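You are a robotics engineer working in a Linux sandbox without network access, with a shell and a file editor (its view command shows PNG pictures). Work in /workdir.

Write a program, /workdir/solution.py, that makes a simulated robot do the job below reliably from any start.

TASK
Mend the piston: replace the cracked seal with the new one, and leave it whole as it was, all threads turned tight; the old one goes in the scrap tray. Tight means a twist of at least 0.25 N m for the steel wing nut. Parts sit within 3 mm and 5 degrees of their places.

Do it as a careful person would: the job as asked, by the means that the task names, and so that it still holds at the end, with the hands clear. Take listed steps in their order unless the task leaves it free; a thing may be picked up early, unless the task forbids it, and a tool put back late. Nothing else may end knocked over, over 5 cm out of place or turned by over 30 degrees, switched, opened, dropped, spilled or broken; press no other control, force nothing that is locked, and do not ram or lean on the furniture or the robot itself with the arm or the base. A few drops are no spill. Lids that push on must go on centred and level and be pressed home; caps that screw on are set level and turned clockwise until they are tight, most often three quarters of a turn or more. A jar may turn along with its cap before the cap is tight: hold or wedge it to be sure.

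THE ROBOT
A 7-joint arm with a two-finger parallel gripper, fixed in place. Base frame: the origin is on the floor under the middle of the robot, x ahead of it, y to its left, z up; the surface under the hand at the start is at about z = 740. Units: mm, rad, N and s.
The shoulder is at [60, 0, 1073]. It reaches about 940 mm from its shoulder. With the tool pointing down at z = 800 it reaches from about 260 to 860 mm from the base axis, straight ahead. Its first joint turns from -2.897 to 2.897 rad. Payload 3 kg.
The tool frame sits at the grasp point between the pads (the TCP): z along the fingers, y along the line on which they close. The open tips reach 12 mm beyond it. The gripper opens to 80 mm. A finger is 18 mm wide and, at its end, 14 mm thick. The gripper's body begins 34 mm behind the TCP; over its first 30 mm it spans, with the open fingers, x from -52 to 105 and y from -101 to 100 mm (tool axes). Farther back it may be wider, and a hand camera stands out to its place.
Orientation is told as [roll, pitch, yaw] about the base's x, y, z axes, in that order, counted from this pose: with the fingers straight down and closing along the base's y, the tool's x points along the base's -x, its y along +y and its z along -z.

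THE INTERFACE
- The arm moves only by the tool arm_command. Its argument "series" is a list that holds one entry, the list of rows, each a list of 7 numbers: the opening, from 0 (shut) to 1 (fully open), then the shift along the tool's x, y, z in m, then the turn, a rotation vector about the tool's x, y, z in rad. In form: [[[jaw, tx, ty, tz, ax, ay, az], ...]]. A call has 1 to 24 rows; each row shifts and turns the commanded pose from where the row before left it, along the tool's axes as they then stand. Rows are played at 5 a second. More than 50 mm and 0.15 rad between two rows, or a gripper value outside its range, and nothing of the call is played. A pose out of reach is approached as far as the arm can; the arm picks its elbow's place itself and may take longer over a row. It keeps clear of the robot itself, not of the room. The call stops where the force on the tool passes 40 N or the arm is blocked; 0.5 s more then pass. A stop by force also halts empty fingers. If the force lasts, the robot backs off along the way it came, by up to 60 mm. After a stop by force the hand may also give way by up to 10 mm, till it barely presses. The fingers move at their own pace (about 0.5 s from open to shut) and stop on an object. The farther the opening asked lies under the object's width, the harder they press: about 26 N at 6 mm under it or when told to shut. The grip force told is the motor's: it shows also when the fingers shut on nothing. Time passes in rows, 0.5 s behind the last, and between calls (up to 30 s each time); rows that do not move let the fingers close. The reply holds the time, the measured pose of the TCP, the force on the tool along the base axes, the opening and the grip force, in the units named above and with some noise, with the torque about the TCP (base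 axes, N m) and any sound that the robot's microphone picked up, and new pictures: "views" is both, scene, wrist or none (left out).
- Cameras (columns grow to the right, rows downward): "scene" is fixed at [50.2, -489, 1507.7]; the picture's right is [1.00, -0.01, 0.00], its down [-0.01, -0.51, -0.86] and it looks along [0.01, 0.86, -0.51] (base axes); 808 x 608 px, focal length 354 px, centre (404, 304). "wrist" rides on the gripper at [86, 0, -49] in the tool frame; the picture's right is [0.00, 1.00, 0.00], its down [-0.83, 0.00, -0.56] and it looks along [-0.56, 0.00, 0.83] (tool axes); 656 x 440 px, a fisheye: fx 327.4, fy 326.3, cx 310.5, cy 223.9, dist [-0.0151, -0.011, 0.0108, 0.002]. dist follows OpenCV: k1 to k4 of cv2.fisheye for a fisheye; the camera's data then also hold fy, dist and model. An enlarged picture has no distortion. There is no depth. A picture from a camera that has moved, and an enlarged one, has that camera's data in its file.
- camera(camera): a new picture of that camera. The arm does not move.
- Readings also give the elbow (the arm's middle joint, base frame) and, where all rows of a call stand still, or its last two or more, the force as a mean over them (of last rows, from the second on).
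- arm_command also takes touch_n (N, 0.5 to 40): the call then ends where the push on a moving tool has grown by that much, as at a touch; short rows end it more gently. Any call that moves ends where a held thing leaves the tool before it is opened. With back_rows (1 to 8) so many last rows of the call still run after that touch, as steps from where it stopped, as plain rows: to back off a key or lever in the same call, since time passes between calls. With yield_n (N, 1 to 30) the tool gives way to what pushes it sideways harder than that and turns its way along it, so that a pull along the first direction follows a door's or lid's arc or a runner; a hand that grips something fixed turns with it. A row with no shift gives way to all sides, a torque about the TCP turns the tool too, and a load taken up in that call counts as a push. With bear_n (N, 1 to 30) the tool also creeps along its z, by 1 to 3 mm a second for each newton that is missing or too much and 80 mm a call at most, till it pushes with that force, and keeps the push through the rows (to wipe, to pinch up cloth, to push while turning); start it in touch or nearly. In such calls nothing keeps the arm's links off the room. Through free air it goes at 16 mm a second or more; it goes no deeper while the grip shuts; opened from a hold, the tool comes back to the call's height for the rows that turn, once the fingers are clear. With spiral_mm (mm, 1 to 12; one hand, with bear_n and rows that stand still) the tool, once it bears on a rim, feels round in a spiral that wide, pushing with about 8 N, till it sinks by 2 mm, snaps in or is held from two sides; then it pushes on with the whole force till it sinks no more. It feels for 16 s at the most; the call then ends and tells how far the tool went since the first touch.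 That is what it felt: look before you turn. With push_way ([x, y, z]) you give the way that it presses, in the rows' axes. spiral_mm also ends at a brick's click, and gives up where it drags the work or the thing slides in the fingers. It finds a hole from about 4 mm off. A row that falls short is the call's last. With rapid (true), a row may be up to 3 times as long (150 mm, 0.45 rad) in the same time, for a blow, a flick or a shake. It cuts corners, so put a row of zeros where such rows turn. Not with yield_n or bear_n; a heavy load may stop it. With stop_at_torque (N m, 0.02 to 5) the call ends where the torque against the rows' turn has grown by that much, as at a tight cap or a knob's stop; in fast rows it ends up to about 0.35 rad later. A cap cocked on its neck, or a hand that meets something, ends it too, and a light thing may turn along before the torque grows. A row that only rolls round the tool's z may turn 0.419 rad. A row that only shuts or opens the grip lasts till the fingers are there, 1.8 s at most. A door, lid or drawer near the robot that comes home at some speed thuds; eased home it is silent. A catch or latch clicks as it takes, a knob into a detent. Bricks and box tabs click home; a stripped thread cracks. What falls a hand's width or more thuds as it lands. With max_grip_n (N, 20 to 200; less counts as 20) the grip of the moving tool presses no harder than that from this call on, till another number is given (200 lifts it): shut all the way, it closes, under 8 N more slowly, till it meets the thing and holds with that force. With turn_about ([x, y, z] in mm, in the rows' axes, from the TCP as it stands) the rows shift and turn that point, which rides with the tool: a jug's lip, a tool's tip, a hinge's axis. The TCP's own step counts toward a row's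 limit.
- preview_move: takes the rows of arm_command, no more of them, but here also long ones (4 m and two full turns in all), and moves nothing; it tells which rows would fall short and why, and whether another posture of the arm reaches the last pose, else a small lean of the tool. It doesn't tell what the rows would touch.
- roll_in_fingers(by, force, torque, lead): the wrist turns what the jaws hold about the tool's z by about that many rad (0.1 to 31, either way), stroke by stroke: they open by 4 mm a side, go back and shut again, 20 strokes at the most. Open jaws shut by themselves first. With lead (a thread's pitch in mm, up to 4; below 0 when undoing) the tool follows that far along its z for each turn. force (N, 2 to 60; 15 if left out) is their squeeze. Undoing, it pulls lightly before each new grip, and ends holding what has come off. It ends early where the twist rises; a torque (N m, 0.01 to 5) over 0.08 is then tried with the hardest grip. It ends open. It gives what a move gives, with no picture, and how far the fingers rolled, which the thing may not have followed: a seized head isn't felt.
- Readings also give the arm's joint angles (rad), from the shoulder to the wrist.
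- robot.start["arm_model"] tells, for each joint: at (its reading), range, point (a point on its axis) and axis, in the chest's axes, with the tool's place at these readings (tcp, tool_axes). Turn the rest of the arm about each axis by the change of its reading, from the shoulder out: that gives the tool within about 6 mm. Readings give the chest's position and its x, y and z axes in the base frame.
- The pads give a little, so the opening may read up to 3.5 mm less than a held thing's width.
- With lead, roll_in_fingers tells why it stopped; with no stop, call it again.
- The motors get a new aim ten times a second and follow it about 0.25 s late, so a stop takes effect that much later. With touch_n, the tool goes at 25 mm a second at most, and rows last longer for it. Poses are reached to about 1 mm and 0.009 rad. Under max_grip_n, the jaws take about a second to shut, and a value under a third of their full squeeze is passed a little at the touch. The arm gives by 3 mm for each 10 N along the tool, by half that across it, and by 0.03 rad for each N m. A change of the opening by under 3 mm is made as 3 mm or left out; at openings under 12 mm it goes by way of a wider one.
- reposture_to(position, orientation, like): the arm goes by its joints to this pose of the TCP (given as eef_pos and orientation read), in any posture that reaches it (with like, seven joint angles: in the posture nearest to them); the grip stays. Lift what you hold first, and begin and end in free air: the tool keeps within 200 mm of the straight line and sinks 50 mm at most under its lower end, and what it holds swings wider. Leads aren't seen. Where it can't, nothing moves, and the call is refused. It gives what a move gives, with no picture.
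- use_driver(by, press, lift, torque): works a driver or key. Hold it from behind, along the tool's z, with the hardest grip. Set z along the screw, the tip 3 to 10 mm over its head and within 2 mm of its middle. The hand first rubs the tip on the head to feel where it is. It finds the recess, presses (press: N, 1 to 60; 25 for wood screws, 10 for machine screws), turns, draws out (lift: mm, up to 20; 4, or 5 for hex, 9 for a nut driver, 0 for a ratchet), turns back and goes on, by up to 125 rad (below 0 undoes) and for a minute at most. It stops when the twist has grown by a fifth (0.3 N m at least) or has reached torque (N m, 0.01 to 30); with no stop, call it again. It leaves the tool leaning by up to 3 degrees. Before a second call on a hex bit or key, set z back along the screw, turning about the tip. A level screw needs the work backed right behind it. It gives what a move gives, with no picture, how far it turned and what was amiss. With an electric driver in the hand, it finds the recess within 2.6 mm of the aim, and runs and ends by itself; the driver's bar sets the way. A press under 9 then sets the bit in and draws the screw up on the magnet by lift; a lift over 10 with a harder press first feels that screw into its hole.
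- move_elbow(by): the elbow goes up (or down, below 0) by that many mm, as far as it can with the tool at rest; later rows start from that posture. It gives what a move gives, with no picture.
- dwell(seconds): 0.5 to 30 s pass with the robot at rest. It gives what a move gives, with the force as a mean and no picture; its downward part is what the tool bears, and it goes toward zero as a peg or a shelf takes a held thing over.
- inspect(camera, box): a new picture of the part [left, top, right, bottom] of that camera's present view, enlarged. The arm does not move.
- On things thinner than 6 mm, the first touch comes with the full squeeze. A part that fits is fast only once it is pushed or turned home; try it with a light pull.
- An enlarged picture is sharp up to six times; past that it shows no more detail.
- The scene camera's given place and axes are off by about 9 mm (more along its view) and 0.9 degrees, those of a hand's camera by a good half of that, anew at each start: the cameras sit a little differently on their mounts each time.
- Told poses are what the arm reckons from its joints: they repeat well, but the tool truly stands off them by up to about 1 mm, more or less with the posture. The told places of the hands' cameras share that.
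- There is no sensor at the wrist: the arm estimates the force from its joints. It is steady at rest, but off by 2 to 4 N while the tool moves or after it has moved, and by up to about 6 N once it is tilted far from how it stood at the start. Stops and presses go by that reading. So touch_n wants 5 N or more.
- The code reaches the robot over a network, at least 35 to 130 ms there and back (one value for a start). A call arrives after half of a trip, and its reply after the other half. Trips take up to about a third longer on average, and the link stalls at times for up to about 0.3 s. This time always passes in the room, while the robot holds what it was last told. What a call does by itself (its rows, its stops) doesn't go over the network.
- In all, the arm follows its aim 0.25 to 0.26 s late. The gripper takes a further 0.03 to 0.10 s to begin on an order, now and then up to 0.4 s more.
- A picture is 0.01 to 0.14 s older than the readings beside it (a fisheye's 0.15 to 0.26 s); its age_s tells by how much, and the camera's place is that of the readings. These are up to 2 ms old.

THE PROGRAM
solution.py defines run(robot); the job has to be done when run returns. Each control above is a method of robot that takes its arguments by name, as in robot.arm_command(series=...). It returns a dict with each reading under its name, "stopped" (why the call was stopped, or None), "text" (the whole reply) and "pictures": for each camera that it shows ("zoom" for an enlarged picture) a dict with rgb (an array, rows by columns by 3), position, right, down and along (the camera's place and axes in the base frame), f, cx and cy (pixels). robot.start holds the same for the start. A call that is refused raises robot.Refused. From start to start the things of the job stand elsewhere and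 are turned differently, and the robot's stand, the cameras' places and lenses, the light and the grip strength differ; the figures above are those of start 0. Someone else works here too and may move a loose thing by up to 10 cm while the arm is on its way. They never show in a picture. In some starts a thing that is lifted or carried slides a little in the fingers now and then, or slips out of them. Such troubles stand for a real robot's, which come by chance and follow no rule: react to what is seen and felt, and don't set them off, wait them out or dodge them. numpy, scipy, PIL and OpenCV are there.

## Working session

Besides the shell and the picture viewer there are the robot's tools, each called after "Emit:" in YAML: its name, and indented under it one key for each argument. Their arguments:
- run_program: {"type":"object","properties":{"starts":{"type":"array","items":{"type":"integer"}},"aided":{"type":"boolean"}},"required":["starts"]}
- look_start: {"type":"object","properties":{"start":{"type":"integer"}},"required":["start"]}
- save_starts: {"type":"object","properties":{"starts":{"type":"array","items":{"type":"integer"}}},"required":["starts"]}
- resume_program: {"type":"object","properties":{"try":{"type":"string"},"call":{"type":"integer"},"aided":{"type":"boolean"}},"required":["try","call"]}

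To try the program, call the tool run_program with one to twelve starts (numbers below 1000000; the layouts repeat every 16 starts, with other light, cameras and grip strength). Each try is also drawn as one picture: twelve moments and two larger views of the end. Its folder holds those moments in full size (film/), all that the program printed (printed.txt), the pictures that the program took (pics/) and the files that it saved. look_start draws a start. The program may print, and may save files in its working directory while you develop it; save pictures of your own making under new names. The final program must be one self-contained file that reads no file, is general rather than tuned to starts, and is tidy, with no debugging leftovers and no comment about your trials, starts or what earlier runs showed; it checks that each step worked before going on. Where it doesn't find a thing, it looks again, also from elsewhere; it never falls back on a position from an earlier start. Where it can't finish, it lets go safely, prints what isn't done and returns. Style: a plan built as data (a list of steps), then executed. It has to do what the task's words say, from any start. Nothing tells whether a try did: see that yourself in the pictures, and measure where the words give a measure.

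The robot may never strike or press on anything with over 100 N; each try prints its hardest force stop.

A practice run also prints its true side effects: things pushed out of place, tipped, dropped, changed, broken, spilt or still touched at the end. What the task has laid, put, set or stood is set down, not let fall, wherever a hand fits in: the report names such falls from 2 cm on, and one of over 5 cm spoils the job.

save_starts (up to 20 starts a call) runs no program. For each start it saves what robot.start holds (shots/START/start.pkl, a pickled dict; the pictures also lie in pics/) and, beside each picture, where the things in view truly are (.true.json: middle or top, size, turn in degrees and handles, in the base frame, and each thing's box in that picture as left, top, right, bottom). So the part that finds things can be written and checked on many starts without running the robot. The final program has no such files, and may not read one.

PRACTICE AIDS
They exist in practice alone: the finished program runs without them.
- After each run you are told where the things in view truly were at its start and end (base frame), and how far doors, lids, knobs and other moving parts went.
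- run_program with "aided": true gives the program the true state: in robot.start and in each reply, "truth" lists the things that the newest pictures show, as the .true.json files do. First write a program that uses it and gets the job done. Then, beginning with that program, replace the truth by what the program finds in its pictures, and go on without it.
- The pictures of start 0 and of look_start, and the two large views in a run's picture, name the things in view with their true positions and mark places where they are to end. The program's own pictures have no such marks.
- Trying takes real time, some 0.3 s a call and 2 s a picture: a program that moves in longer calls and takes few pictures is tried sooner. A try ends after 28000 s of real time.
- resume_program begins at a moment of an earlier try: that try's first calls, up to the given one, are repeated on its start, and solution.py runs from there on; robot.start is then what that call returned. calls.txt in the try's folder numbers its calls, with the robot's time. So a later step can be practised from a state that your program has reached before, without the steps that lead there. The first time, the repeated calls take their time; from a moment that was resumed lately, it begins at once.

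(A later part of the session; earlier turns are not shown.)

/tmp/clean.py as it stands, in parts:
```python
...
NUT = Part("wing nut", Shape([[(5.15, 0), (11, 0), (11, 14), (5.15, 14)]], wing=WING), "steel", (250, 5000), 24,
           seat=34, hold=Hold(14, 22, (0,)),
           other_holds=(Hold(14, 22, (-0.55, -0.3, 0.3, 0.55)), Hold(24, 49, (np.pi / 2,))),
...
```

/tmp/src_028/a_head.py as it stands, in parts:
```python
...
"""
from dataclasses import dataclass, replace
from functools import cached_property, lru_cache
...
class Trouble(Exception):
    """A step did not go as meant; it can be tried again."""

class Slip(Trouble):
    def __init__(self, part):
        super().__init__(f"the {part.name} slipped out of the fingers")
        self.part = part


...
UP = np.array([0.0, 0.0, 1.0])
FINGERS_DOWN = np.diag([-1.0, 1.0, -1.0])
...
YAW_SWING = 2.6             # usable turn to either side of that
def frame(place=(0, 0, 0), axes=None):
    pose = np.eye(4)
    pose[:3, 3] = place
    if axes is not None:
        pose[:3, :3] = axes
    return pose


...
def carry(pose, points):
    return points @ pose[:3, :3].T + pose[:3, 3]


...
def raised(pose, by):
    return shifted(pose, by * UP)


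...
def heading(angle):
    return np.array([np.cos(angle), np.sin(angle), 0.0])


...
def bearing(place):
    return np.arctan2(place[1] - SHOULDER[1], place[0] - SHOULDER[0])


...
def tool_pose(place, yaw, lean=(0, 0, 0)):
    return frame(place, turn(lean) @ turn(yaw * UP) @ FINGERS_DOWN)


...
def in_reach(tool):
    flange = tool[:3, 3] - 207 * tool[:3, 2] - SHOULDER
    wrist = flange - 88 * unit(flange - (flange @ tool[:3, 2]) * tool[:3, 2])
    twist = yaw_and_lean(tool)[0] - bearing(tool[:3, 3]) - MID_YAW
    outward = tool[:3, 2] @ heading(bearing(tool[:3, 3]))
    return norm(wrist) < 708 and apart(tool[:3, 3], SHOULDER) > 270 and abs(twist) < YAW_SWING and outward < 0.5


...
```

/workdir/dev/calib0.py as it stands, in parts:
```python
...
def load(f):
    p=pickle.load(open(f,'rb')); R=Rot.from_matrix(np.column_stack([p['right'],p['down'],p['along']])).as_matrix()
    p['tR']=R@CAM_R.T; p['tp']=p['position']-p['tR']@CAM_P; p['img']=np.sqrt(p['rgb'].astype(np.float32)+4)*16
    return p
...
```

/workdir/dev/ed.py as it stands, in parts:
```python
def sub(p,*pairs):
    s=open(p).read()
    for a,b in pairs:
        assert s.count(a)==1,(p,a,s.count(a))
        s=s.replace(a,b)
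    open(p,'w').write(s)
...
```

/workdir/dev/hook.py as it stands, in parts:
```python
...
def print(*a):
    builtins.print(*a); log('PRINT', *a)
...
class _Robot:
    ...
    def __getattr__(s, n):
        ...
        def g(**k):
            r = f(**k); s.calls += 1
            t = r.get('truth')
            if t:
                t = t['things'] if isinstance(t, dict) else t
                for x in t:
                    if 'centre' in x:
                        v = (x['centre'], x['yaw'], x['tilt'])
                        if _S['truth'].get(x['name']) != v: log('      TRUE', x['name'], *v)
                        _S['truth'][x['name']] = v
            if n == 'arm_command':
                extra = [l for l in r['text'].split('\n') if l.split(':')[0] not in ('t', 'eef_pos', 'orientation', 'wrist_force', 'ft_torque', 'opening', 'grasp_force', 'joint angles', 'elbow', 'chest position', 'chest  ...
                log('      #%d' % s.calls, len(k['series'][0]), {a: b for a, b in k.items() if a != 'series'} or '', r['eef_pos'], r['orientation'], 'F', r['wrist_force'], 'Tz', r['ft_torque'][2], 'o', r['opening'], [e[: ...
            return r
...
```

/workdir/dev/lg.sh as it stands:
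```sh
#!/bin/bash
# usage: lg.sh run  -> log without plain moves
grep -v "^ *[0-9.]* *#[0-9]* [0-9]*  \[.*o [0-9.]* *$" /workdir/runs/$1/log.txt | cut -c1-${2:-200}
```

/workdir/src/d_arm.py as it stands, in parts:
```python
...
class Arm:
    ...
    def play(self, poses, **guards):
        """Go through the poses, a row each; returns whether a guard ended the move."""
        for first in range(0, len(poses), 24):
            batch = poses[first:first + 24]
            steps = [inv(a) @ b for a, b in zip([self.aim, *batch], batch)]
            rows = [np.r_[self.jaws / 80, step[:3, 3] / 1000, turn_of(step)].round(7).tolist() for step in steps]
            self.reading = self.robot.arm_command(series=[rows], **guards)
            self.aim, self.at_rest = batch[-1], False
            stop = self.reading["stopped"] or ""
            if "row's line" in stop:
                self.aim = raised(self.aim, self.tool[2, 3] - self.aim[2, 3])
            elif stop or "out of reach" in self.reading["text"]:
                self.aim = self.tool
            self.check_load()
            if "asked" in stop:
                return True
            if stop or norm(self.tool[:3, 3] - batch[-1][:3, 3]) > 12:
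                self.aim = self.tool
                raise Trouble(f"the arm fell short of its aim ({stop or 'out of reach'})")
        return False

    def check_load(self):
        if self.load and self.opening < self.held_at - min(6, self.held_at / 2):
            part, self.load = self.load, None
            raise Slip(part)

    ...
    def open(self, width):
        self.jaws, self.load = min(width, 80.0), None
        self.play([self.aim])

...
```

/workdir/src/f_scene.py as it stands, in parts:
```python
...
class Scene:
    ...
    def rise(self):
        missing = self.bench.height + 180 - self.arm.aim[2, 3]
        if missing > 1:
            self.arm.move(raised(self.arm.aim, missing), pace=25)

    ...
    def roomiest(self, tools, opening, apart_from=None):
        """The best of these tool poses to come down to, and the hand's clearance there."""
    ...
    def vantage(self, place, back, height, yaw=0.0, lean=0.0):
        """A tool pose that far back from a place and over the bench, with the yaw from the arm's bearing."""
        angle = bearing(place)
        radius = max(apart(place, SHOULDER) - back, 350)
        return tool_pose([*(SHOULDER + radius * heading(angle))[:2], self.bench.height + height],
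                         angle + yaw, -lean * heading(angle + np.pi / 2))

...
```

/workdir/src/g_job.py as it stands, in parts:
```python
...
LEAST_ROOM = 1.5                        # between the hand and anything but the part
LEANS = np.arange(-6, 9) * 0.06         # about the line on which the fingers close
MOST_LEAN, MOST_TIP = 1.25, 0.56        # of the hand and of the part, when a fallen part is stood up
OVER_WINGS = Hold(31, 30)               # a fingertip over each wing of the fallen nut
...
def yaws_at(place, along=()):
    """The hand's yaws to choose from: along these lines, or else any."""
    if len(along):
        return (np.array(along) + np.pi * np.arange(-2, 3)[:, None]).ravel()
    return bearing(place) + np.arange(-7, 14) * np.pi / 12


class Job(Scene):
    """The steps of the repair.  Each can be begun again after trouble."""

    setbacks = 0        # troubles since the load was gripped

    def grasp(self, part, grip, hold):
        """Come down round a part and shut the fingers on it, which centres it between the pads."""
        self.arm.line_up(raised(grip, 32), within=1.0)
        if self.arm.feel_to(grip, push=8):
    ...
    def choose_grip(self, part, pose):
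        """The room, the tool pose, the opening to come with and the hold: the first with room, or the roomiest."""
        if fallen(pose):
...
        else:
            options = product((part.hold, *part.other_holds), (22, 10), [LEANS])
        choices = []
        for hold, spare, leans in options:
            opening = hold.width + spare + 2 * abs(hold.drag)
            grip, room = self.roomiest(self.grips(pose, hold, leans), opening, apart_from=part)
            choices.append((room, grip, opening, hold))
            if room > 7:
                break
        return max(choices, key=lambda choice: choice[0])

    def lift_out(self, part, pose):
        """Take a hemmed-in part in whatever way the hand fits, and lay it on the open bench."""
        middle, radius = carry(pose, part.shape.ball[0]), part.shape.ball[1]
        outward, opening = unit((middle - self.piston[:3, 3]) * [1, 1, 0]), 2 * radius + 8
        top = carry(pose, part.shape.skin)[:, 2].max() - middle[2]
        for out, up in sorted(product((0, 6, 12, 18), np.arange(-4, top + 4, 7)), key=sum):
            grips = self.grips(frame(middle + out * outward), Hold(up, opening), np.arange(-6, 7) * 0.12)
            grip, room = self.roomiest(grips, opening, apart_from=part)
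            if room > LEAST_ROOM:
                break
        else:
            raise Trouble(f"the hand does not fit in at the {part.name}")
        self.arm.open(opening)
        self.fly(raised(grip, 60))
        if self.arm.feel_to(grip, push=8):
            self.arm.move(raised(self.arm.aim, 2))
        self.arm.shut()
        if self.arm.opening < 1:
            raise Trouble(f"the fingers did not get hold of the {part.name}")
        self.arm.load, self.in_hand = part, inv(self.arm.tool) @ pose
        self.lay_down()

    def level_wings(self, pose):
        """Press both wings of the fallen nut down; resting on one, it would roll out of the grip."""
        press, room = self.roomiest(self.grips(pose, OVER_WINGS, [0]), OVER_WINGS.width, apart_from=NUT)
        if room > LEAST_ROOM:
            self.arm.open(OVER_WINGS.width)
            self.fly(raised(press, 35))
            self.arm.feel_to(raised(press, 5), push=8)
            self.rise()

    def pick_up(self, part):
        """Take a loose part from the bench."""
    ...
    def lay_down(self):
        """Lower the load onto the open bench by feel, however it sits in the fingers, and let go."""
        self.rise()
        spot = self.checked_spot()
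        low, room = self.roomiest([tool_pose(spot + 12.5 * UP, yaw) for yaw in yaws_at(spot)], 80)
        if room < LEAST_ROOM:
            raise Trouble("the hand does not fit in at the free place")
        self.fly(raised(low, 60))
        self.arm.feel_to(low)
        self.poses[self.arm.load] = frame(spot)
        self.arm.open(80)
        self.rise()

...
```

```bash
cd /workdir; awk '$1>=843 && $1<=900' runs/031_start209/log.txt | grep -v "wide\|roomiest none" | cut -c1-200 | head -70; echo; awk '$1>=854' runs/031_start201/log.txt | cut -c1-250 | head -20; dev/lg.sh 031_start201 | grep -B8 "no longer" | head -12
```

```text
 843.0 DROPPED wing nut r 18 [-41.3  -36.24 -67.35] (62.0, 122)
 843.0 recover 
 843.0       #543 1  [614.3, 395.1, 919.7] [-0.003, -0.004, 1.347] F [-1.2, -0.6, -1.0] Tz -0.1 o 80.0 
 843.9       #544 1  [614.4, 395.2, 919.5] [-0.003, -0.004, 1.347] F [-1.2, -0.4, -1.0] Tz -0.1 o 80.0 
 844.7       #545 6  [620.6, 411.4, 929.4] [0.0, 0.002, 0.635] F [-0.8, 0.6, 0.1] Tz -0.18 o 80.0 
 847.6   match 141_nut [621.33 411.15 838.43] yaw 36.4 tilt 0.0 share 0.19 moved [ 0.03 -0.09 -1.93] cpu 0.7
 847.6 === STEP fetch wing nut
 847.6 pick_up wing nut
 847.6   roomiest [614.4  395.   920.35] [ 0.62  0.   -0.    0.  ] room 22.0
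 847.6       #548 1  [613.8, 395.3, 919.9] [0.002, 0.002, 0.621] F [-0.6, 1.3, -1.1] Tz -0.01 o 80.0 
 850.4   match 142_nut [636.5  413.69 740.08] yaw 155.5 tilt 0.0 share 0.04 moved [22.1  18.69 -0.27] cpu 0.7
 850.4   match 143_nut [590.28 370.41 756.46] yaw -118.0 tilt 122.2 share 0.78 moved [-24.12 -38.57   5.14] cpu 2.5
 850.4   roomiest [576.71 377.32 754.37] [-0.47 -0.17 -0.34  0.  ] room 0.0
 850.4   roomiest [576.71 377.32 754.85] [ 2.67 -0.23 -0.45  0.  ] room 0.0
 850.4   roomiest [576.71 377.32 753.65] [-0.47 -0.09 -0.18  0.  ] room 0.0
 850.4   roomiest [576.71 377.32 752.85] [-0.47  0.   -0.    0.  ] room 0.0
 850.4   roomiest [576.71 377.32 754.37] [-0.47 -0.17 -0.34  0.  ] room 0.0
 850.4   roomiest [576.71 377.32 754.85] [ 2.67 -0.23 -0.45  0.  ] room 0.0
 850.4   roomiest [576.71 377.32 753.65] [-0.47 -0.09 -0.18  0.  ] room 0.0
 850.4   roomiest [576.71 377.32 752.85] [-0.47  0.   -0.    0.  ] room 0.0
 850.4 lift_out wing nut 
 850.4   roomiest [579.75 375.77 752.85] [ 0.63  0.   -0.    0.  ] room 0.0
 850.4   roomiest [575.18 371.88 752.85] [ 0.63  0.   -0.    0.  ] room 0.0
 850.4   roomiest [579.75 375.77 752.85] [ 0.63  0.   -0.    0.  ] room 0.0
 850.4   roomiest [570.62 367.98 752.85] [ 0.62  0.   -0.    0.  ] room 0.0
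 850.4   roomiest [575.18 371.88 752.85] [ 0.63  0.   -0.    0.  ] room 0.0
 850.4   roomiest [579.75 375.77 759.01] [ 0.63  0.   -0.    0.  ] room 0.0
 850.4   roomiest [566.06 364.09 752.85] [ 0.62  0.   -0.    0.  ] room 0.0
 850.4   roomiest [570.62 367.98 752.85] [ 0.62  0.   -0.    0.  ] room 0.0
 850.4   roomiest [575.18 371.88 759.01] [ 0.63  0.   -0.    0.  ] room 0.0
 850.4   roomiest [579.75 375.77 766.01] [ 0.63  0.   -0.    0.  ] room 0.0
 850.4   roomiest [566.06 364.09 752.85] [ 0.62  0.   -0.    0.  ] room 0.0
 850.4   roomiest [570.62 367.98 759.01] [ 0.62  0.   -0.    0.  ] room 0.0
 850.4   roomiest [575.18 371.88 766.01] [ 0.63  0.   -0.    0.  ] room 0.0
 850.4   roomiest [566.06 364.09 759.01] [ 0.62  0.14 -0.19  0.  ] room 4.1
 850.4       #552 1  [613.8, 395.4, 920.1] [0.0, 0.002, 0.621] F [-0.5, 1.5, -0.9] Tz -0.01 o 61.0 
 859.9       #553 2  [566.0, 364.8, 919.4] [0.002, -0.242, 0.625] F [1.1, 1.4, -1.4] Tz -0.19 o 61.0 
 860.9       #554 5  [566.0, 364.9, 818.1] [0.002, -0.238, 0.625] F [-1.0, 1.1, -1.5] Tz -0.13 o 61.0 
 862.5       #555 19 {'touch_n': 8} [565.5, 364.2, 758.6] [0.002, -0.238, 0.625] F [-0.1, 1.2, 0.3] Tz 0.01 o 61.0 
 866.9       TRUE steel wing nut [577.0, 381.0, 750.0] 68.0 126
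 866.9       #556 2  [565.5, 361.9, 762.1] [0.004, -0.239, 0.623] F [-4.0, -8.0, 7.0] Tz 0.07 o 7.9 
 872.7 lay_down
 872.7       TRUE steel wing nut [569.0, 391.0, 749.0] 93.0 122
 872.7       #557 7  [565.6, 364.3, 919.9] [0.002, -0.238, 0.625] F [0.1, 0.6, -1.2] Tz -0.12 o 0.0 
 874.7 PRINT Trouble: the wing nut slipped out of the fingers.
 874.7 recover 
 874.7       #558 1  [565.5, 364.7, 920.0] [0.002, -0.238, 0.625] F [-0.1, 0.4, -0.8] Tz -0.12 o 25.0 
 875.7 pick_up wing nut
 875.7   roomiest [565.6  364.3  920.35] [ 0.62  0.   -0.    0.  ] room 22.0
 875.7       #559 2  [565.1, 365.2, 920.4] [-0.002, -0.001, 0.628] F [0.0, 1.1, 0.3] Tz -0.1 o 25.0 
 877.8   match 144_nut [575.89 387.16 741.5 ] yaw 65.3 tilt 0.0 share 0.22 moved [10.29 22.86  1.15] cpu 1.0
 877.8   match 145_nut [580.27 392.77 756.73] yaw -87.5 tilt 121.8 share 0.76 moved [14.67 14.49  5.4 ] cpu 2.6
 877.8   roomiest [565.   391.79 754.37] [ 0.06  0.02 -0.38  0.  ] room 0.0
 877.8   roomiest [565.   391.79 754.85] [ 3.21  0.03 -0.5   0.  ] room 0.0
 877.8   roomiest [565.   391.79 753.65] [ 0.06  0.01 -0.2   0.  ] room 0.0
 877.8   roomiest [565.   391.79 752.85] [ 0.06  0.   -0.    0.  ] room 0.0
 877.8   roomiest [565.   391.79 754.37] [ 0.06  0.02 -0.38  0.  ] room 0.0
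 877.8   roomiest [565.   391.79 754.85] [ 3.21  0.03 -0.5   0.  ] room 0.0
 877.8   roomiest [565.   391.79 753.65] [ 0.06  0.01 -0.2   0.  ] room 0.0
 877.8   roomiest [565.   391.79 752.85] [ 0.06  0.   -0.    0.  ] room 0.0
 877.8 lift_out wing nut 
 877.8   roomiest [568.42 392.01 752.85] [ 0.66  0.   -0.    0.  ] room 0.0
 877.8   roomiest [562.78 389.96 752.85] [ 0.66  0.   -0.    0.  ] room 0.0
 877.8   roomiest [568.42 392.01 752.85] [ 0.66  0.   -0.    0.  ] room 0.0
 877.8   roomiest [557.14 387.91 752.85] [ 0.66  0.   -0.    0.  ] room 0.0
 877.8   roomiest [562.78 389.96 752.85] [ 0.66  0.   -0.    0.  ] room 0.0
 877.8   roomiest [568.42 392.01 759.36] [ 0.66  0.   -0.    0.  ] room 0.0
 877.8   roomiest [551.5  385.86 753.81] [ 0.4   0.09 -0.22  0.  ] room 4.3
 877.8       #563 1  [564.8, 364.2, 920.1] [0.0, -0.002, 0.626] F [0.6, 1.0, -1.3] Tz -0.1 o 61.0 
 885.3       #564 4  [550.7, 386.7, 920.4] [0.0, -0.244, 0.401] F [0.3, 0.1, 0.1] Tz -0.07 o 61.0 

 854.1   match 151_nut [596.48 206.8  739.54] yaw 13.2 tilt 0.0 share 0.21 moved [12.48 10.8  -0.6 ] cpu 0.7
 854.1 PRINT Trouble: the wing nut does not stand where it was put.
 854.1 recover 
 854.1       #571 4  [580.9, 192.0, 920.3] [-0.012, -0.593, 0.888] F [-0.3, -1.2, -0.4] Tz -0.1 o 58.9 
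 856.2 pick_up wing nut
 856.2   roomiest [584.   196.   920.15] [ 0.36  0.   -0.    0.  ] room 22.0
 856.2       #572 8  [580.9, 193.3, 921.3] [0.065, -0.4, 0.693] F [-1.0, 0.5, 0.7] Tz -0.05 o 58.9 ['out of reach, approached as far as the arm can: row 4 (row 4: joint 5, 6 at its end (1 is at the shoulder); sh']
 857.7       #573 6  [580.3, 192.8, 922.1] [0.056, -0.396, 0.686] F [-1.7, 0.1, 0.7] Tz 0.11 o 58.9 ['out of reach, approached as far as the arm can: row 1 (row 1: joint 5, 6 at its end (1 is at the shoulder); sh']
 859.6   match 152_nut [591.82 205.58 742.78] yaw 137.8 tilt 0.0 share 0.24 moved [7.82 9.58 2.63] cpu 0.9
 859.6   match 153_nut [586.58 200.29 756.07] yaw 137.3 tilt 121.0 share 0.68 moved [ 2.58 -9.69  4.95] cpu 2.5
 859.6   roomiest none
 859.6   roomiest [597.   211.66 754.65] [ 0.83 -0.37  0.34  0.  ] room 22.0
 859.6   roomiest none
 859.6   roomiest [597.   211.66 754.65] [ 0.83 -0.37  0.34  0.  ] room 22.0
 859.6       #577 1  [580.3, 192.8, 922.2] [0.056, -0.396, 0.688] F [-1.7, 0.1, 1.3] Tz 0.1 o 73.7 
 864.2       #578 8  [580.3, 192.9, 922.2] [0.056, -0.396, 0.688] F [-1.7, -0.1, 1.1] Tz 0.1 o 73.7 ['out of reach, approached as far as the arm can: row 1 (row 1: joint 5, 6 at its end (1 is at the shoulder); sh']
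 865.0 PRINT Trouble: the arm fell short of its aim (out of reach).
 865.0 === STEP g 
 865.0 recover 
 865.0 === STEP let_go
 213.6 pick_up wing nut
 213.6   roomiest [471.78 315.68 920.15] [ 0.65  0.   -0.    0.  ] room 22.0
 217.0   match 032_nut [471.92 315.12 739.51] yaw 37.2 tilt 0.0 share 0.73 moved [ 0.14 -0.56 -0.64] cpu 0.9
 217.0   roomiest [471.92 315.12 753.51] [ 0.65  0.   -0.    0.  ] room 22.0
 217.0   roomiest [471.92 315.12 753.51] [ 0.65  0.   -0.    0.  ] room 22.0
 219.1       TRUE steel wing nut [419.0, 262.0, 754.0] -140.0 0
 220.7       TRUE steel wing nut [412.0, 255.0, 754.0] -139.0 0
 221.8   match 033_nut [475.94 312.27 739.76] yaw 36.5 tilt 0.0 share 0.05 moved [ 4.03 -2.86  0.25] cpu 0.4
 221.8 PRINT Trouble: the wing nut is no longer where it was.
```

```bash
cd /workdir; python3 - <<'EOF'
import pickle,glob
for f in sorted(glob.glob('shots/*/start.pkl'))[:16]:
    s=pickle.load(open(f,'rb')); print(f, s.get('joint angles'))
print(list(s))
exec(open('dev/ed.py').read())
sub('src/a_head.py',
('''class Slip(Trouble):''','''class Stuck(Trouble):
    """A joint of the arm is at its end."""


class Slip(Trouble):'''),
('abs(twist) < YAW_SWING and outward < 0.5','abs(twist) < YAW_SWING and outward < 0.42'))
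sub('src/d_arm.py',
('''                raise Trouble(f"the arm fell short of its aim ({stop or 'out of reach'})")
''','''                raise Trouble(f"the arm was stopped ({stop})") if stop else Stuck("the arm fell short of its aim")
'''),
('''    def check_load(self):''','''    def unwind(self, goal):
        """Go by the joints to a pose in free air, in a posture like the one at the start."""
        with suppress(Stuck):
            self.play([raised(self.aim, height) for height in (40, 80, 120)])
        orientation = Rotation.from_matrix(goal[:3, :3] @ FINGERS_DOWN).as_euler("xyz")
        self.reading = self.robot.reposture_to(position=goal[:3, 3].tolist(), orientation=orientation.tolist(),
                                               like=self.robot.start["joint angles"])
        self.aim, self.at_rest = self.tool, False

    def check_load(self):'''))
sub('src/a_head.py',('from dataclasses import','from contextlib import suppress\nfrom dataclasses import'))
sub('src/g_job.py',
('''        self.rise()
        self.setbacks += 1
''','''        if isinstance(trouble, Stuck):
            self.arm.unwind(self.vantage(place, 100, 330))
        self.rise()
        self.setbacks += 1
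'''),
('''            options = product(part.side_holds, (26, 14), ([-0.38], [0.5], [-0.2, 0.25], [0]))
''','''            options = product(part.side_holds, (26, 14), SIDE_LEANS[:1] if part is NUT else SIDE_LEANS)
'''),
('''MOST_LEAN, MOST_TIP =''','''SIDE_LEANS = [-0.38], [0.5], [-0.2, 0.25], [0]      # on a fallen part; only the first will stand the nut up
MOST_LEAN, MOST_TIP ='''),
('''        """Lower the load onto the open bench by feel, however it sits in the fingers, and let go."""
''','''        """Lower the load onto the open bench by feel and let go; if it lies, its top is toward the robot."""
'''),
('''        low, room = self.roomiest([tool_pose(spot + 12.5 * UP, yaw) for yaw in yaws_at(spot)], 80)
''','''        lows = [tool_pose(spot + 12.5 * UP, yaw) for yaw in yaws_at(spot)]
        low, room = self.roomiest([low for low in lows if (low @ self.in_hand)[:3, 2] @ heading(bearing(spot)) < 0.2], 80)
'''),
('''            grip, room = self.roomiest(grips, opening, apart_from=part)
            if room > LEAST_ROOM:
                break
''','''            grip, room = self.roomiest(biting(grips, carry(pose, part.shape.skin)), opening, apart_from=part)
            if room > LEAST_ROOM:
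                break
'''),
('''class Job(Scene):''','''def biting(grips, points):
    """The grips that have some of these points well between the pads, centred on them."""
    for grip in grips:
        x, y, z = carry(inv(grip), points).T
        between = y[(abs(x) < 6) & (z < 8)]
        if len(between) > 12:
            yield grip @ frame([0, (between.min() + between.max()) / 2, 0])


class Job(Scene):'''))
EOF
dev/build.sh; python3 dev/t22.py 029_start205 40; sed -n 570,574p runs/031_start201/calls.txt | cut -c1-200
```

```text
shots/0/start.pkl [1.131, -0.616, -0.253, 2.471, -0.152, 1.276, 0.967]
shots/1/start.pkl [0.278, -0.707, -0.003, 2.58, 0.002, 1.265, 0.278]
shots/10/start.pkl [0.475, -0.44, 0.031, 2.34, 0.014, 1.243, 0.499]
shots/11/start.pkl [0.176, -0.363, -0.738, 2.201, -0.257, 1.225, -0.44]
shots/12/start.pkl [1.141, -0.089, 0.016, 1.962, 0.002, 1.269, 1.157]
shots/13/start.pkl [0.492, -0.531, 0.012, 2.428, 0.007, 1.244, 0.501]
shots/14/start.pkl [0.682, -0.194, 0.007, 2.278, 0.002, 1.059, 0.688]
shots/15/start.pkl [0.124, -0.494, 0.009, 2.608, 0.005, 1.028, 0.129]
shots/2/start.pkl [0.628, -0.335, 0.007, 2.339, 0.003, 1.136, 0.635]
shots/3/start.pkl [1.061, -0.065, 0.031, 2.105, 0.002, 1.101, 1.091]
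shots/4/start.pkl [0.918, -0.072, 0.012, 2.166, 0.002, 1.047, 0.93]
shots/5/start.pkl [1.176, -0.546, 0.014, 2.548, 0.009, 1.138, 1.185]
shots/6/start.pkl [0.007, -0.398, -0.017, 2.468, -0.007, 1.072, -0.005]
shots/7/start.pkl [0.133, -0.742, -0.01, 2.531, -0.007, 1.354, 0.122]
shots/8/start.pkl [1.375, -0.265, 0.012, 2.241, 0.003, 1.166, 1.384]
shots/9/start.pkl [-0.143, -0.637, -0.026, 2.569, -0.016, 1.21, -0.159]
['stopped', 'text', 't', 'eef_pos', 'orientation', 'wrist_force', 'ft_torque', 'opening', 'grasp_force', 'joint angles', 'elbow', 'chest position', 'chest axes', 'pictures', 'arm_model']
1491 /tmp/clean.py
piston [ 780.3  -200.51  816.52] robot dir in piston frame [201.17 720.11]
# # # # # # # # # # o o o   |   # # # # # # # # # # o o o
# # # # # # o o o o o o .   |   # # # # # # # o o o o o .
# o o o # # # # # o o o .   |   # # o # # # # # # # o o .
o o o o # # # # o o o . o   |   o o o # # # # # # o o o o
o o o #           o o . .   |   o o o #           o o o o
o o                 o . o   |   o o o                 . o
o . o               . . .   |   o o o               . o o
. . o               o . .   |   . o o               o o o
. o . o           . o . o   |   o o . o o       o . o o o
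. o . o o o o . o o . o .   |   . o . o o o o o o o o o o
. . . o . o . o o . o . .   |   o o o o o o . o o . o o o
. . o . . . . . o o . . .   |   . o o o . o . o o o o o .
. . . . . . . . . o . . .   |   . . o . o . . o . o . o .
570 854.1 s inspect
571 856.2 s arm_command
572 857.7 s arm_command
573 858.5 s arm_command
574 859.6 s dwell
```

```bash
cd /workdir; ls; wc -l src/*.py; cat dev/build.sh; cat src/a_head.py src/b_shapes.py
```

```text
dev
pics
runs
shots
solution.py
src
start0
  149 src/a_head.py
  245 src/b_shapes.py
  161 src/c_vision.py
  174 src/d_arm.py
   95 src/e_bench.py
  222 src/f_scene.py
  395 src/g_job.py
   50 src/h_plan.py
 1491 total
#!/bin/bash
cd /workdir; cat src/*.py > /tmp/clean.py
if [ "$1" = final ]; then cp /tmp/clean.py solution.py; else cat /tmp/clean.py dev/hook.py $1 > solution.py; fi
python3 -c "exec(open('/workdir/solution.py').read().replace(\"open('log.txt', 'a')\",'None'))" && wc -l /tmp/clean.py
"""Replace the cracked seal of a pump piston that stands in a bench clamp.

The wing nut and the follower are set aside, the cracked seal goes in the scrap
tray, and the new seal, the follower and the nut go back on the rod.  Things are
found by colour in a plan view of the bench and then measured by fitting their
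outlines to enlarged pictures of the wrist camera.  Units: mm, rad, N.
"""
from contextlib import suppress
from dataclasses import dataclass, replace
from functools import cached_property, lru_cache
from itertools import product

import cv2
import numpy as np
from numpy.linalg import inv, norm
from scipy.spatial.transform import Rotation


class Trouble(Exception):
    """A step did not go as meant; it can be tried again."""


class Stuck(Trouble):
    """A joint of the arm is at its end."""


class Slip(Trouble):
    def __init__(self, part):
        super().__init__(f"the {part.name} slipped out of the fingers")
        self.part = part


# ---------------------------------------------------------------- geometry

UP = np.array([0.0, 0.0, 1.0])
FINGERS_DOWN = np.diag([-1.0, 1.0, -1.0])
SHOULDER = np.array([60.0, 0.0, 1073.0])
MID_YAW = np.pi / 4         # hand's yaw, from the arm's bearing, with the last joint in mid range
YAW_SWING = 2.6             # usable turn to either side of that


def frame(place=(0, 0, 0), axes=None):
    pose = np.eye(4)
    pose[:3, 3] = place
    if axes is not None:
        pose[:3, :3] = axes
    return pose


def turn(vector):
    return Rotation.from_rotvec(vector).as_matrix()


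def turn_of(pose):
    return Rotation.from_matrix(pose[:3, :3]).as_rotvec()


def carry(pose, points):
    return points @ pose[:3, :3].T + pose[:3, 3]


def shifted(pose, by):
    return frame(pose[:3, 3] + by, pose[:3, :3])


def raised(pose, by):
    return shifted(pose, by * UP)


def spun(pose, about, angle):
    """The pose turned about the plumb line through a place."""
    return frame(about + turn(angle * UP) @ (pose[:3, 3] - about), turn(angle * UP) @ pose[:3, :3])


def nudged(pose, change):
    """The pose shifted by change[:3] and turned about its own origin by change[3:]."""
    return frame(pose[:3, 3] + change[:3], turn(change[3:6]) @ pose[:3, :3])


def unit(vectors):
    return vectors / np.maximum(norm(vectors, axis=-1, keepdims=True), 1e-9)


def heading(angle):
    return np.array([np.cos(angle), np.sin(angle), 0.0])


def wrap(angle, period=2 * np.pi):
    return (angle + period / 2) % period - period / 2


def apart(a, b):
    """Distance in plan."""
    return norm(np.asarray(a)[..., :2] - np.asarray(b)[..., :2], axis=-1)


def bearing(place):
    return np.arctan2(place[1] - SHOULDER[1], place[0] - SHOULDER[0])


def swing(a, b):
    """The shortest rotation vector that takes direction a to direction b."""
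    across = np.cross(a, b)
    return unit(across) * np.arctan2(norm(across), a @ b)


def yaw_of(pose):
    return np.arctan2(pose[1, 0], pose[0, 0])


def fallen(pose):
    return pose[2, 2] < 0.98


def tool_pose(place, yaw, lean=(0, 0, 0)):
    return frame(place, turn(lean) @ turn(yaw * UP) @ FINGERS_DOWN)


def yaw_and_lean(tool):
    """The inverse of tool_pose, with the yaw counted as the last joint reaches it."""
    lean = swing(-UP, tool[:3, 2])
    middle = bearing(tool[:3, 3]) + MID_YAW
    return middle + wrap(yaw_of(turn(-lean) @ tool[:3, :3] @ FINGERS_DOWN) - middle), lean


def in_reach(tool):
    flange = tool[:3, 3] - 207 * tool[:3, 2] - SHOULDER
    wrist = flange - 88 * unit(flange - (flange @ tool[:3, 2]) * tool[:3, 2])
    twist = yaw_and_lean(tool)[0] - bearing(tool[:3, 3]) - MID_YAW
    outward = tool[:3, 2] @ heading(bearing(tool[:3, 3]))
    return norm(wrist) < 708 and apart(tool[:3, 3], SHOULDER) > 270 and abs(twist) < YAW_SWING and outward < 0.42


def way(start, goal, pace, twist):
    """Tool poses from start to goal in even steps, round the robot and within the last joint's range."""
    a, b = (np.r_[bearing(pose[:3, 3]), apart(pose[:3, 3], SHOULDER), pose[2, 3], np.hstack(yaw_and_lean(pose))]
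            for pose in (start, goal))
    length = norm((b - a)[:3] * [max(a[1], b[1]), 1, 1])
    count = int(np.ceil(max(length / pace, (abs(b[3] - a[3]) + norm(b[4:] - a[4:])) / twist, 1) - 1e-6))
    return [tool_pose([*(SHOULDER + radius * heading(angle))[:2], z], yaw, lean)
            for angle, radius, z, yaw, *lean in np.linspace(a, b, count + 1)[1:]]


def grid(*spans):
    """All combinations of values from -span to span, for each (span, step)."""
    axes = [np.arange(-np.floor(span / step), np.floor(span / step) + 1) * step for span, step in spans]
    return np.stack(np.meshgrid(*axes, indexing="ij"), -1).reshape(-1, len(spans))


# ------------------------------------------------------------------ shapes

class Shape:
    """A rigid thing: outlines (r, z) turned about z, straight edges, solid blocks and a pair of wings."""

    CELL, FLOOR = 0.1, -60.0    # of the (r, z) sections

    def __init__(self, outlines=(), wires=(), blocks=(), wing=None, spacing=1.5):
        self.outlines = [np.array(outline, float) for outline in outlines]
        self.blocks = np.array(blocks, float).reshape(-1, 2, 3)
        self.wing = None if wing is None else np.array(wing, float)
        self.wires = list(wires)
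        self.spacing = spacing
        if wing is not None:
            for side, face in product((-1, 1), (-WING_HALF, WING_HALF)):
                corners = [(side * x, face, z) for x, z in wing]
                self.wires += zip(corners, corners[1:])

    def _section(self, outlines):
        mask = np.zeros((1400, 320), np.uint8)
        for outline in outlines:
            cv2.fillPoly(mask, [np.round((outline - [0, self.FLOOR]) / self.CELL).astype(np.int32)], 1)
        return cv2.erode(mask, np.ones((7, 7), np.uint8)) > 0

    @cached_property
    def _sections(self):
        return self._section(self.outlines), self._section([] if self.wing is None else [self.wing])

    def _solid(self, points):
        """Whether each point lies within an outline or a wing."""
        x, y, z = np.moveaxis(points, -1, 0)
        body, wing = self._sections
        row = np.clip((z - self.FLOOR) / self.CELL + 0.5, 0, body.shape[0] - 1).astype(int)
        radius, span = (np.minimum(r / self.CELL + 0.5, body.shape[1] - 1).astype(int)
                        for r in (np.hypot(x, y), abs(x)))
        return body[row, radius] | wing[row, span] & (abs(y) < WING_HALF)

    def distance(self, points):
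        """From each point to the nearest block."""
        points = points[..., None, :]
        beyond = np.maximum(np.maximum(self.blocks[:, 0] - points, points - self.blocks[:, 1]), 0)
        return norm(beyond, axis=-1).min(-1)

    def hides(self, eye, points, margin=0.0):
        """Whether the thing, with its blocks grown by the margin, lies between the eye and each point."""
        rate = 1 / (points - eye + 1e-9)
        hidden = np.zeros(len(points), bool)
        for low, high in self.blocks:
            a, b = (low - margin - eye) * rate, (high + margin - eye) * rate
            hidden |= np.maximum(np.minimum(a, b).max(1), 0) < np.minimum(np.maximum(a, b).min(1), 1)
        if self.outlines:
            steps = 0.6 + 0.2 * np.arange(110)[:, None] ** 1.3
            hidden |= self._solid(points[:, None] + unit(eye - points)[:, None] * steps).any(1)
        return hidden

    def _along(self, a, b):
        a, b = np.array(a, float), np.array(b, float)
        count = max(1, round(norm(b - a) / self.spacing))
        return a + np.outer((np.arange(count) + 0.5) / count, b - a), np.tile(unit(b - a), (count, 1))

    def _ring(self, radius, z):
        angle = np.linspace(0, 2 * np.pi, round(2 * np.pi * radius / self.spacing), endpoint=False)
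        outward = np.column_stack([np.cos(angle), np.sin(angle), 0 * angle])
        return radius * outward + z * UP, np.cross(UP, outward)

    def _corners(self, sharp):
        """The outlines' sharp or blunt corners, each with the directions of the two sides that meet there."""
        for outline in self.outlines:
            sides = unit(np.roll(outline, -1, 0) - outline)
            for corner, before, after in zip(outline, np.roll(sides, 1, 0), sides):
                if corner[0] > 0 and (before @ after < 0.76) == sharp:
                    yield corner, before, after

    @cached_property
    def creases(self):
        """Points on the sharp edges, and the edges' directions there."""
        pieces = [self._along(a, b) for a, b in self.wires]
        pieces += [self._ring(*corner) for corner, _, _ in self._corners(sharp=True)]
        return [np.vstack(column) for column in zip(*pieces)]

    @cached_property
    def skin(self):
        """Points on all edges, sharp or blunt."""
        return np.vstack([self.creases[0], *(self._ring(*corner)[0] for corner, _, _ in self._corners(sharp=False))])

    @cached_property
    def ball(self):
        """The middle and the radius of a ball that holds the thing."""
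        middle = (self.skin.min(0) + self.skin.max(0)) / 2
        return middle, norm(self.skin - middle, axis=1).max()

    def lowest(self, pose):
        return carry(pose, self.skin)[:, 2].min()

    def stood_on(self, place, axes):
        """The pose with these axes in which the thing rests on a place, with its middle over it."""
        pose = frame(axes=axes)
        return shifted(pose, place - [*carry(pose, self.ball[0])[:2], self.lowest(pose)])

    def edges(self, eye):
        """The sharp edges and the contours of the round faces, as seen from this place."""
        pieces = [self.creases]
        for corner, *sides in self._corners(sharp=False):
            points, tangents = self._ring(*corner)
            outward, sight = np.cross(tangents, UP), eye - points
            facing = [((dz * outward - dr * UP) * sight).sum(1) > 0 for dr, dz in sides]
            pieces.append((points[facing[0] != facing[1]], tangents[facing[0] != facing[1]]))
        for outline in self.outlines:
            for (r0, z0), (r1, z1) in zip(outline, outline[1:]):
                if z1 - z0 < 2:
                    continue
                cosine = (r0 + (r1 - r0) * (eye[2] - z0) / (z1 - z0)) / max(np.hypot(*eye[:2]), 1e-6)
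                for side in (-1, 1) if abs(cosine) < 1 else ():
                    outward = heading(np.arctan2(eye[1], eye[0]) + side * np.arccos(cosine))
                    pieces.append(self._along(r0 * outward + z0 * UP, r1 * outward + z1 * UP))
        return [np.vstack(column) for column in zip(*pieces)]


def lifted(outline, by):
    return [(r, z + by) for r, z in outline]


def rectangle(half_x, half_y, z, corner=13.0):
    """The four sides as wires, without the rounded corners."""
    x, y = half_x - corner, half_y - corner
    return ([((-x, s * half_y, z), (x, s * half_y, z)) for s in (-1, 1)]
            + [((s * half_x, -y, z), (s * half_x, y, z)) for s in (-1, 1)])


def mirrored(blocks):
    """The blocks and their mirror images across y = 0."""
    return list(blocks) + [((x0, -y1, z0), (x1, -y0, z1)) for (x0, y0, z0), (x1, y1, z1) in blocks]


def hand(opening, extra=()):
    """The gripper in the tool frame: fingers, body, the box on its flank and the arm's last link."""
    y = opening / 2
    fingers = [((-9, y, -6), (9, y + 14.5, 12)), ((-9, y + 8, -16), (9, y + 27, -6)),
               ((-9, y + 16, -34), (9, y + 40, -16))]
    return Shape(blocks=mirrored(fingers) + [
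        ((-24, -101, -55), (24, 101, -34)), ((-33, -104, -105), (33, 104, -55)),
        ((-52, -20, -95), (-20, 20, -38)), ((-46, -46, -165), (46, 46, -105)),
        ((-32, -90, -165), (32, 0, -105)), *extra])


def pads(opening):
    """The edges of the two finger pads that face the wrist camera."""
    wires = []
    for side in (-1, 1):
        edges = [((8.7, 9.36, -4.9), (8.7, 9.36, 7)), ((8.7, 14.24, -4.9), (8.7, 14.24, 7)),
                 ((8, 0.7, 10.07), (8, 9.5, 10.07)), ((8.7, 0.7, -5.6), (8.7, 9.5, -5.6)),
                 ((-8.7, 0.7, -5.6), (-8.7, 8, -5.6)), ((-8.2, -0.18, -5.6), (-4.5, -0.18, -5.6)),
                 ((7.7, 8.28, -5.6), (-6.7, 8.28, -5.6))]
        wires += [[(x, side * (opening / 2 + y), z) for x, y, z in edge] for edge in edges]
    return Shape(wires=wires, spacing=0.8)


@dataclass(frozen=True, eq=False)
class Thing:
    """Something that stands on the bench; its frame has the origin in the middle of its foot."""
    name: str
    shape: Shape
    colour: str
    area: tuple             # least and greatest that it covers in a plan view, mm^2
    yaws: int               # headings to try within half a turn

    def standing(self, place):
        return [frame(place, turn(np.pi * k / self.yaws * UP)) for k in range(self.yaws)]


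@dataclass(frozen=True)
class Hold:
    """A way to grip a part."""
    height: float           # of the TCP along the part's axis
    width: float            # between the pads
    yaws: tuple = ()        # of the hand from the part's x; none given means any
    offset: float = 0.0     # of the TCP from the part's axis, along the line on which the fingers close
    drag: float = 0.0       # the TCP stands this much farther out, and a closing finger pulls the part to it


@dataclass(frozen=True, eq=False)
class Part(Thing):
    """A part of the piston."""
    seat: float             # height of its foot over the backing plate
    hold: Hold
    other_holds: tuple      # for where the hand has little room
    side_holds: tuple       # for when it has fallen over or leans on something
    falls: tuple            # how it may then lie: its tilt about x, and its roll about its axis

    def lying(self, place):
        return [self.shape.stood_on(place, turn(yaw * UP) @ turn([tilt, 0, 0]) @ turn(roll * UP))
                for tilt, roll in self.falls for yaw in np.arange(0, 2 * np.pi, 0.22 / np.sin(tilt))]


ANY_TILT = tuple((tilt, 0) for tilt in np.linspace(0.3, 3.14, 11))
WING_HALF = 2.0
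WING = [(11, 2.2), (13, 2.2), (24, 15), (24.8, 17.5), (24, 25), (22.5, 27.4), (20, 28.1),
        (12.5, 26.6), (11, 25.2), (8, 14)]
CUP = Shape([[(5.75, 0), (23.3, 0), (27.1, 1.55), (28.35, 4.8), (28.4, 19), (26.85, 19), (22.9, 4), (5.75, 4)]])
NUT = Part("wing nut", Shape([[(5.15, 0), (11, 0), (11, 14), (5.15, 14)]], wing=WING), "steel", (250, 5000), 24,
           seat=34, hold=Hold(14, 22, (0,)),
           other_holds=(Hold(14, 22, (-0.55, -0.3, 0.3, 0.55)), Hold(24, 49, (np.pi / 2,))),
           side_holds=(Hold(18, 48),), falls=((1.57, 0), (1.57, -0.35), (1.57, 0.35), (2.13, 0)))
FOLLOWER = Part("follower", Shape([[(5.5, 0), (22.85, 0), (22.85, 6), (12, 6), (12, 30), (5.5, 30)]]),
                "orange", (400, 5000), 1, seat=4, hold=Hold(29, 24), other_holds=(),
                side_holds=(Hold(22, 24),), falls=ANY_TILT)
BY_THE_WALL = tuple(Hold(20, 4.5, (), 26 * side, drag * side) for drag in (0, 26) for side in (1, -1))
OLD_SEAL = Part("cracked seal", CUP, "dull", (600, 7000), 1, seat=0, hold=Hold(19, 56.5), other_holds=BY_THE_WALL,
                side_holds=(Hold(14, 56.5), *BY_THE_WALL), falls=ANY_TILT)
NEW_SEAL = replace(OLD_SEAL, name="new seal", colour="orange", area=(400, 7000))
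TRAY = Thing("scrap tray", Shape(wires=rectangle(64.6, 54.6, 27.5) + rectangle(62.2, 52.2, 27) + rectangle(62.8, 52.8, 0),
                                 blocks=[((-62, -52, 1), (62, 52, 24))], spacing=3.0), "red", (5000, 30000), 12)
TRAY_FLOOR = 4.0

# The piston's frame has the origin on top of the backing plate and x along the nut's wings.
ROD_TOP = 48.0
ROD = [(0, 0), (4.8, 0), (4.8, 47.1), (3.9, ROD_TOP), (0, ROD_TOP)]
PLATE = [(0, -6), (25.95, -6), (25.95, 0), (0, 0)]
PLATE_OVER_BENCH = 76.0
THREAD_PITCH, THREAD_LENGTH = 1.5, 9.0
WING_LEAD = 0.45            # the nut turns this much past whole turns until it is tight
CLAMP = Shape(wires=rectangle(57, 12, -67, 0) + rectangle(34, 30, -66, 0) + rectangle(27, 25, -36, 0))
CLAMP_AREA = (1500, 16000)


@lru_cache(None)
def piston_with(*parts):
    """The rod and the backing plate with these parts on their seats."""
    return Shape([PLATE, ROD] + [lifted(part.shape.outlines[0], part.seat) for part in parts],
                 wing=lifted(WING, NUT.seat) if NUT in parts else None)


def piston_bounds(*parts):
    """Blocks that hold the clamp and the piston with these parts."""
    blocks = [((-28, -28, -76), (28, 28, 19 if parts else 0)), ((-5, -5, 0), (5, 5, ROD_TOP))]
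    blocks += [((-r, -r, 0), (r, r, top)) for part, r, top in ((FOLLOWER, 12, 34), (NUT, 24, 62)) if part in parts]
    return Shape(blocks=blocks)


WRIST = Shape(blocks=[((-55, -75, -280), (145, 75, -158))])     # in a tool frame with x toward the robot
CAMERA_BLOCK = (30, -24, -105), (106, 24, -34)
OVERHANGS = np.array([(106, 0, -34), (-52, 0, -38), (0, 101, -34), (0, -101, -34)])     # first to meet the bench
LOAD_BLOCK = (-30, -30, -16), (30, 30, 34)
```

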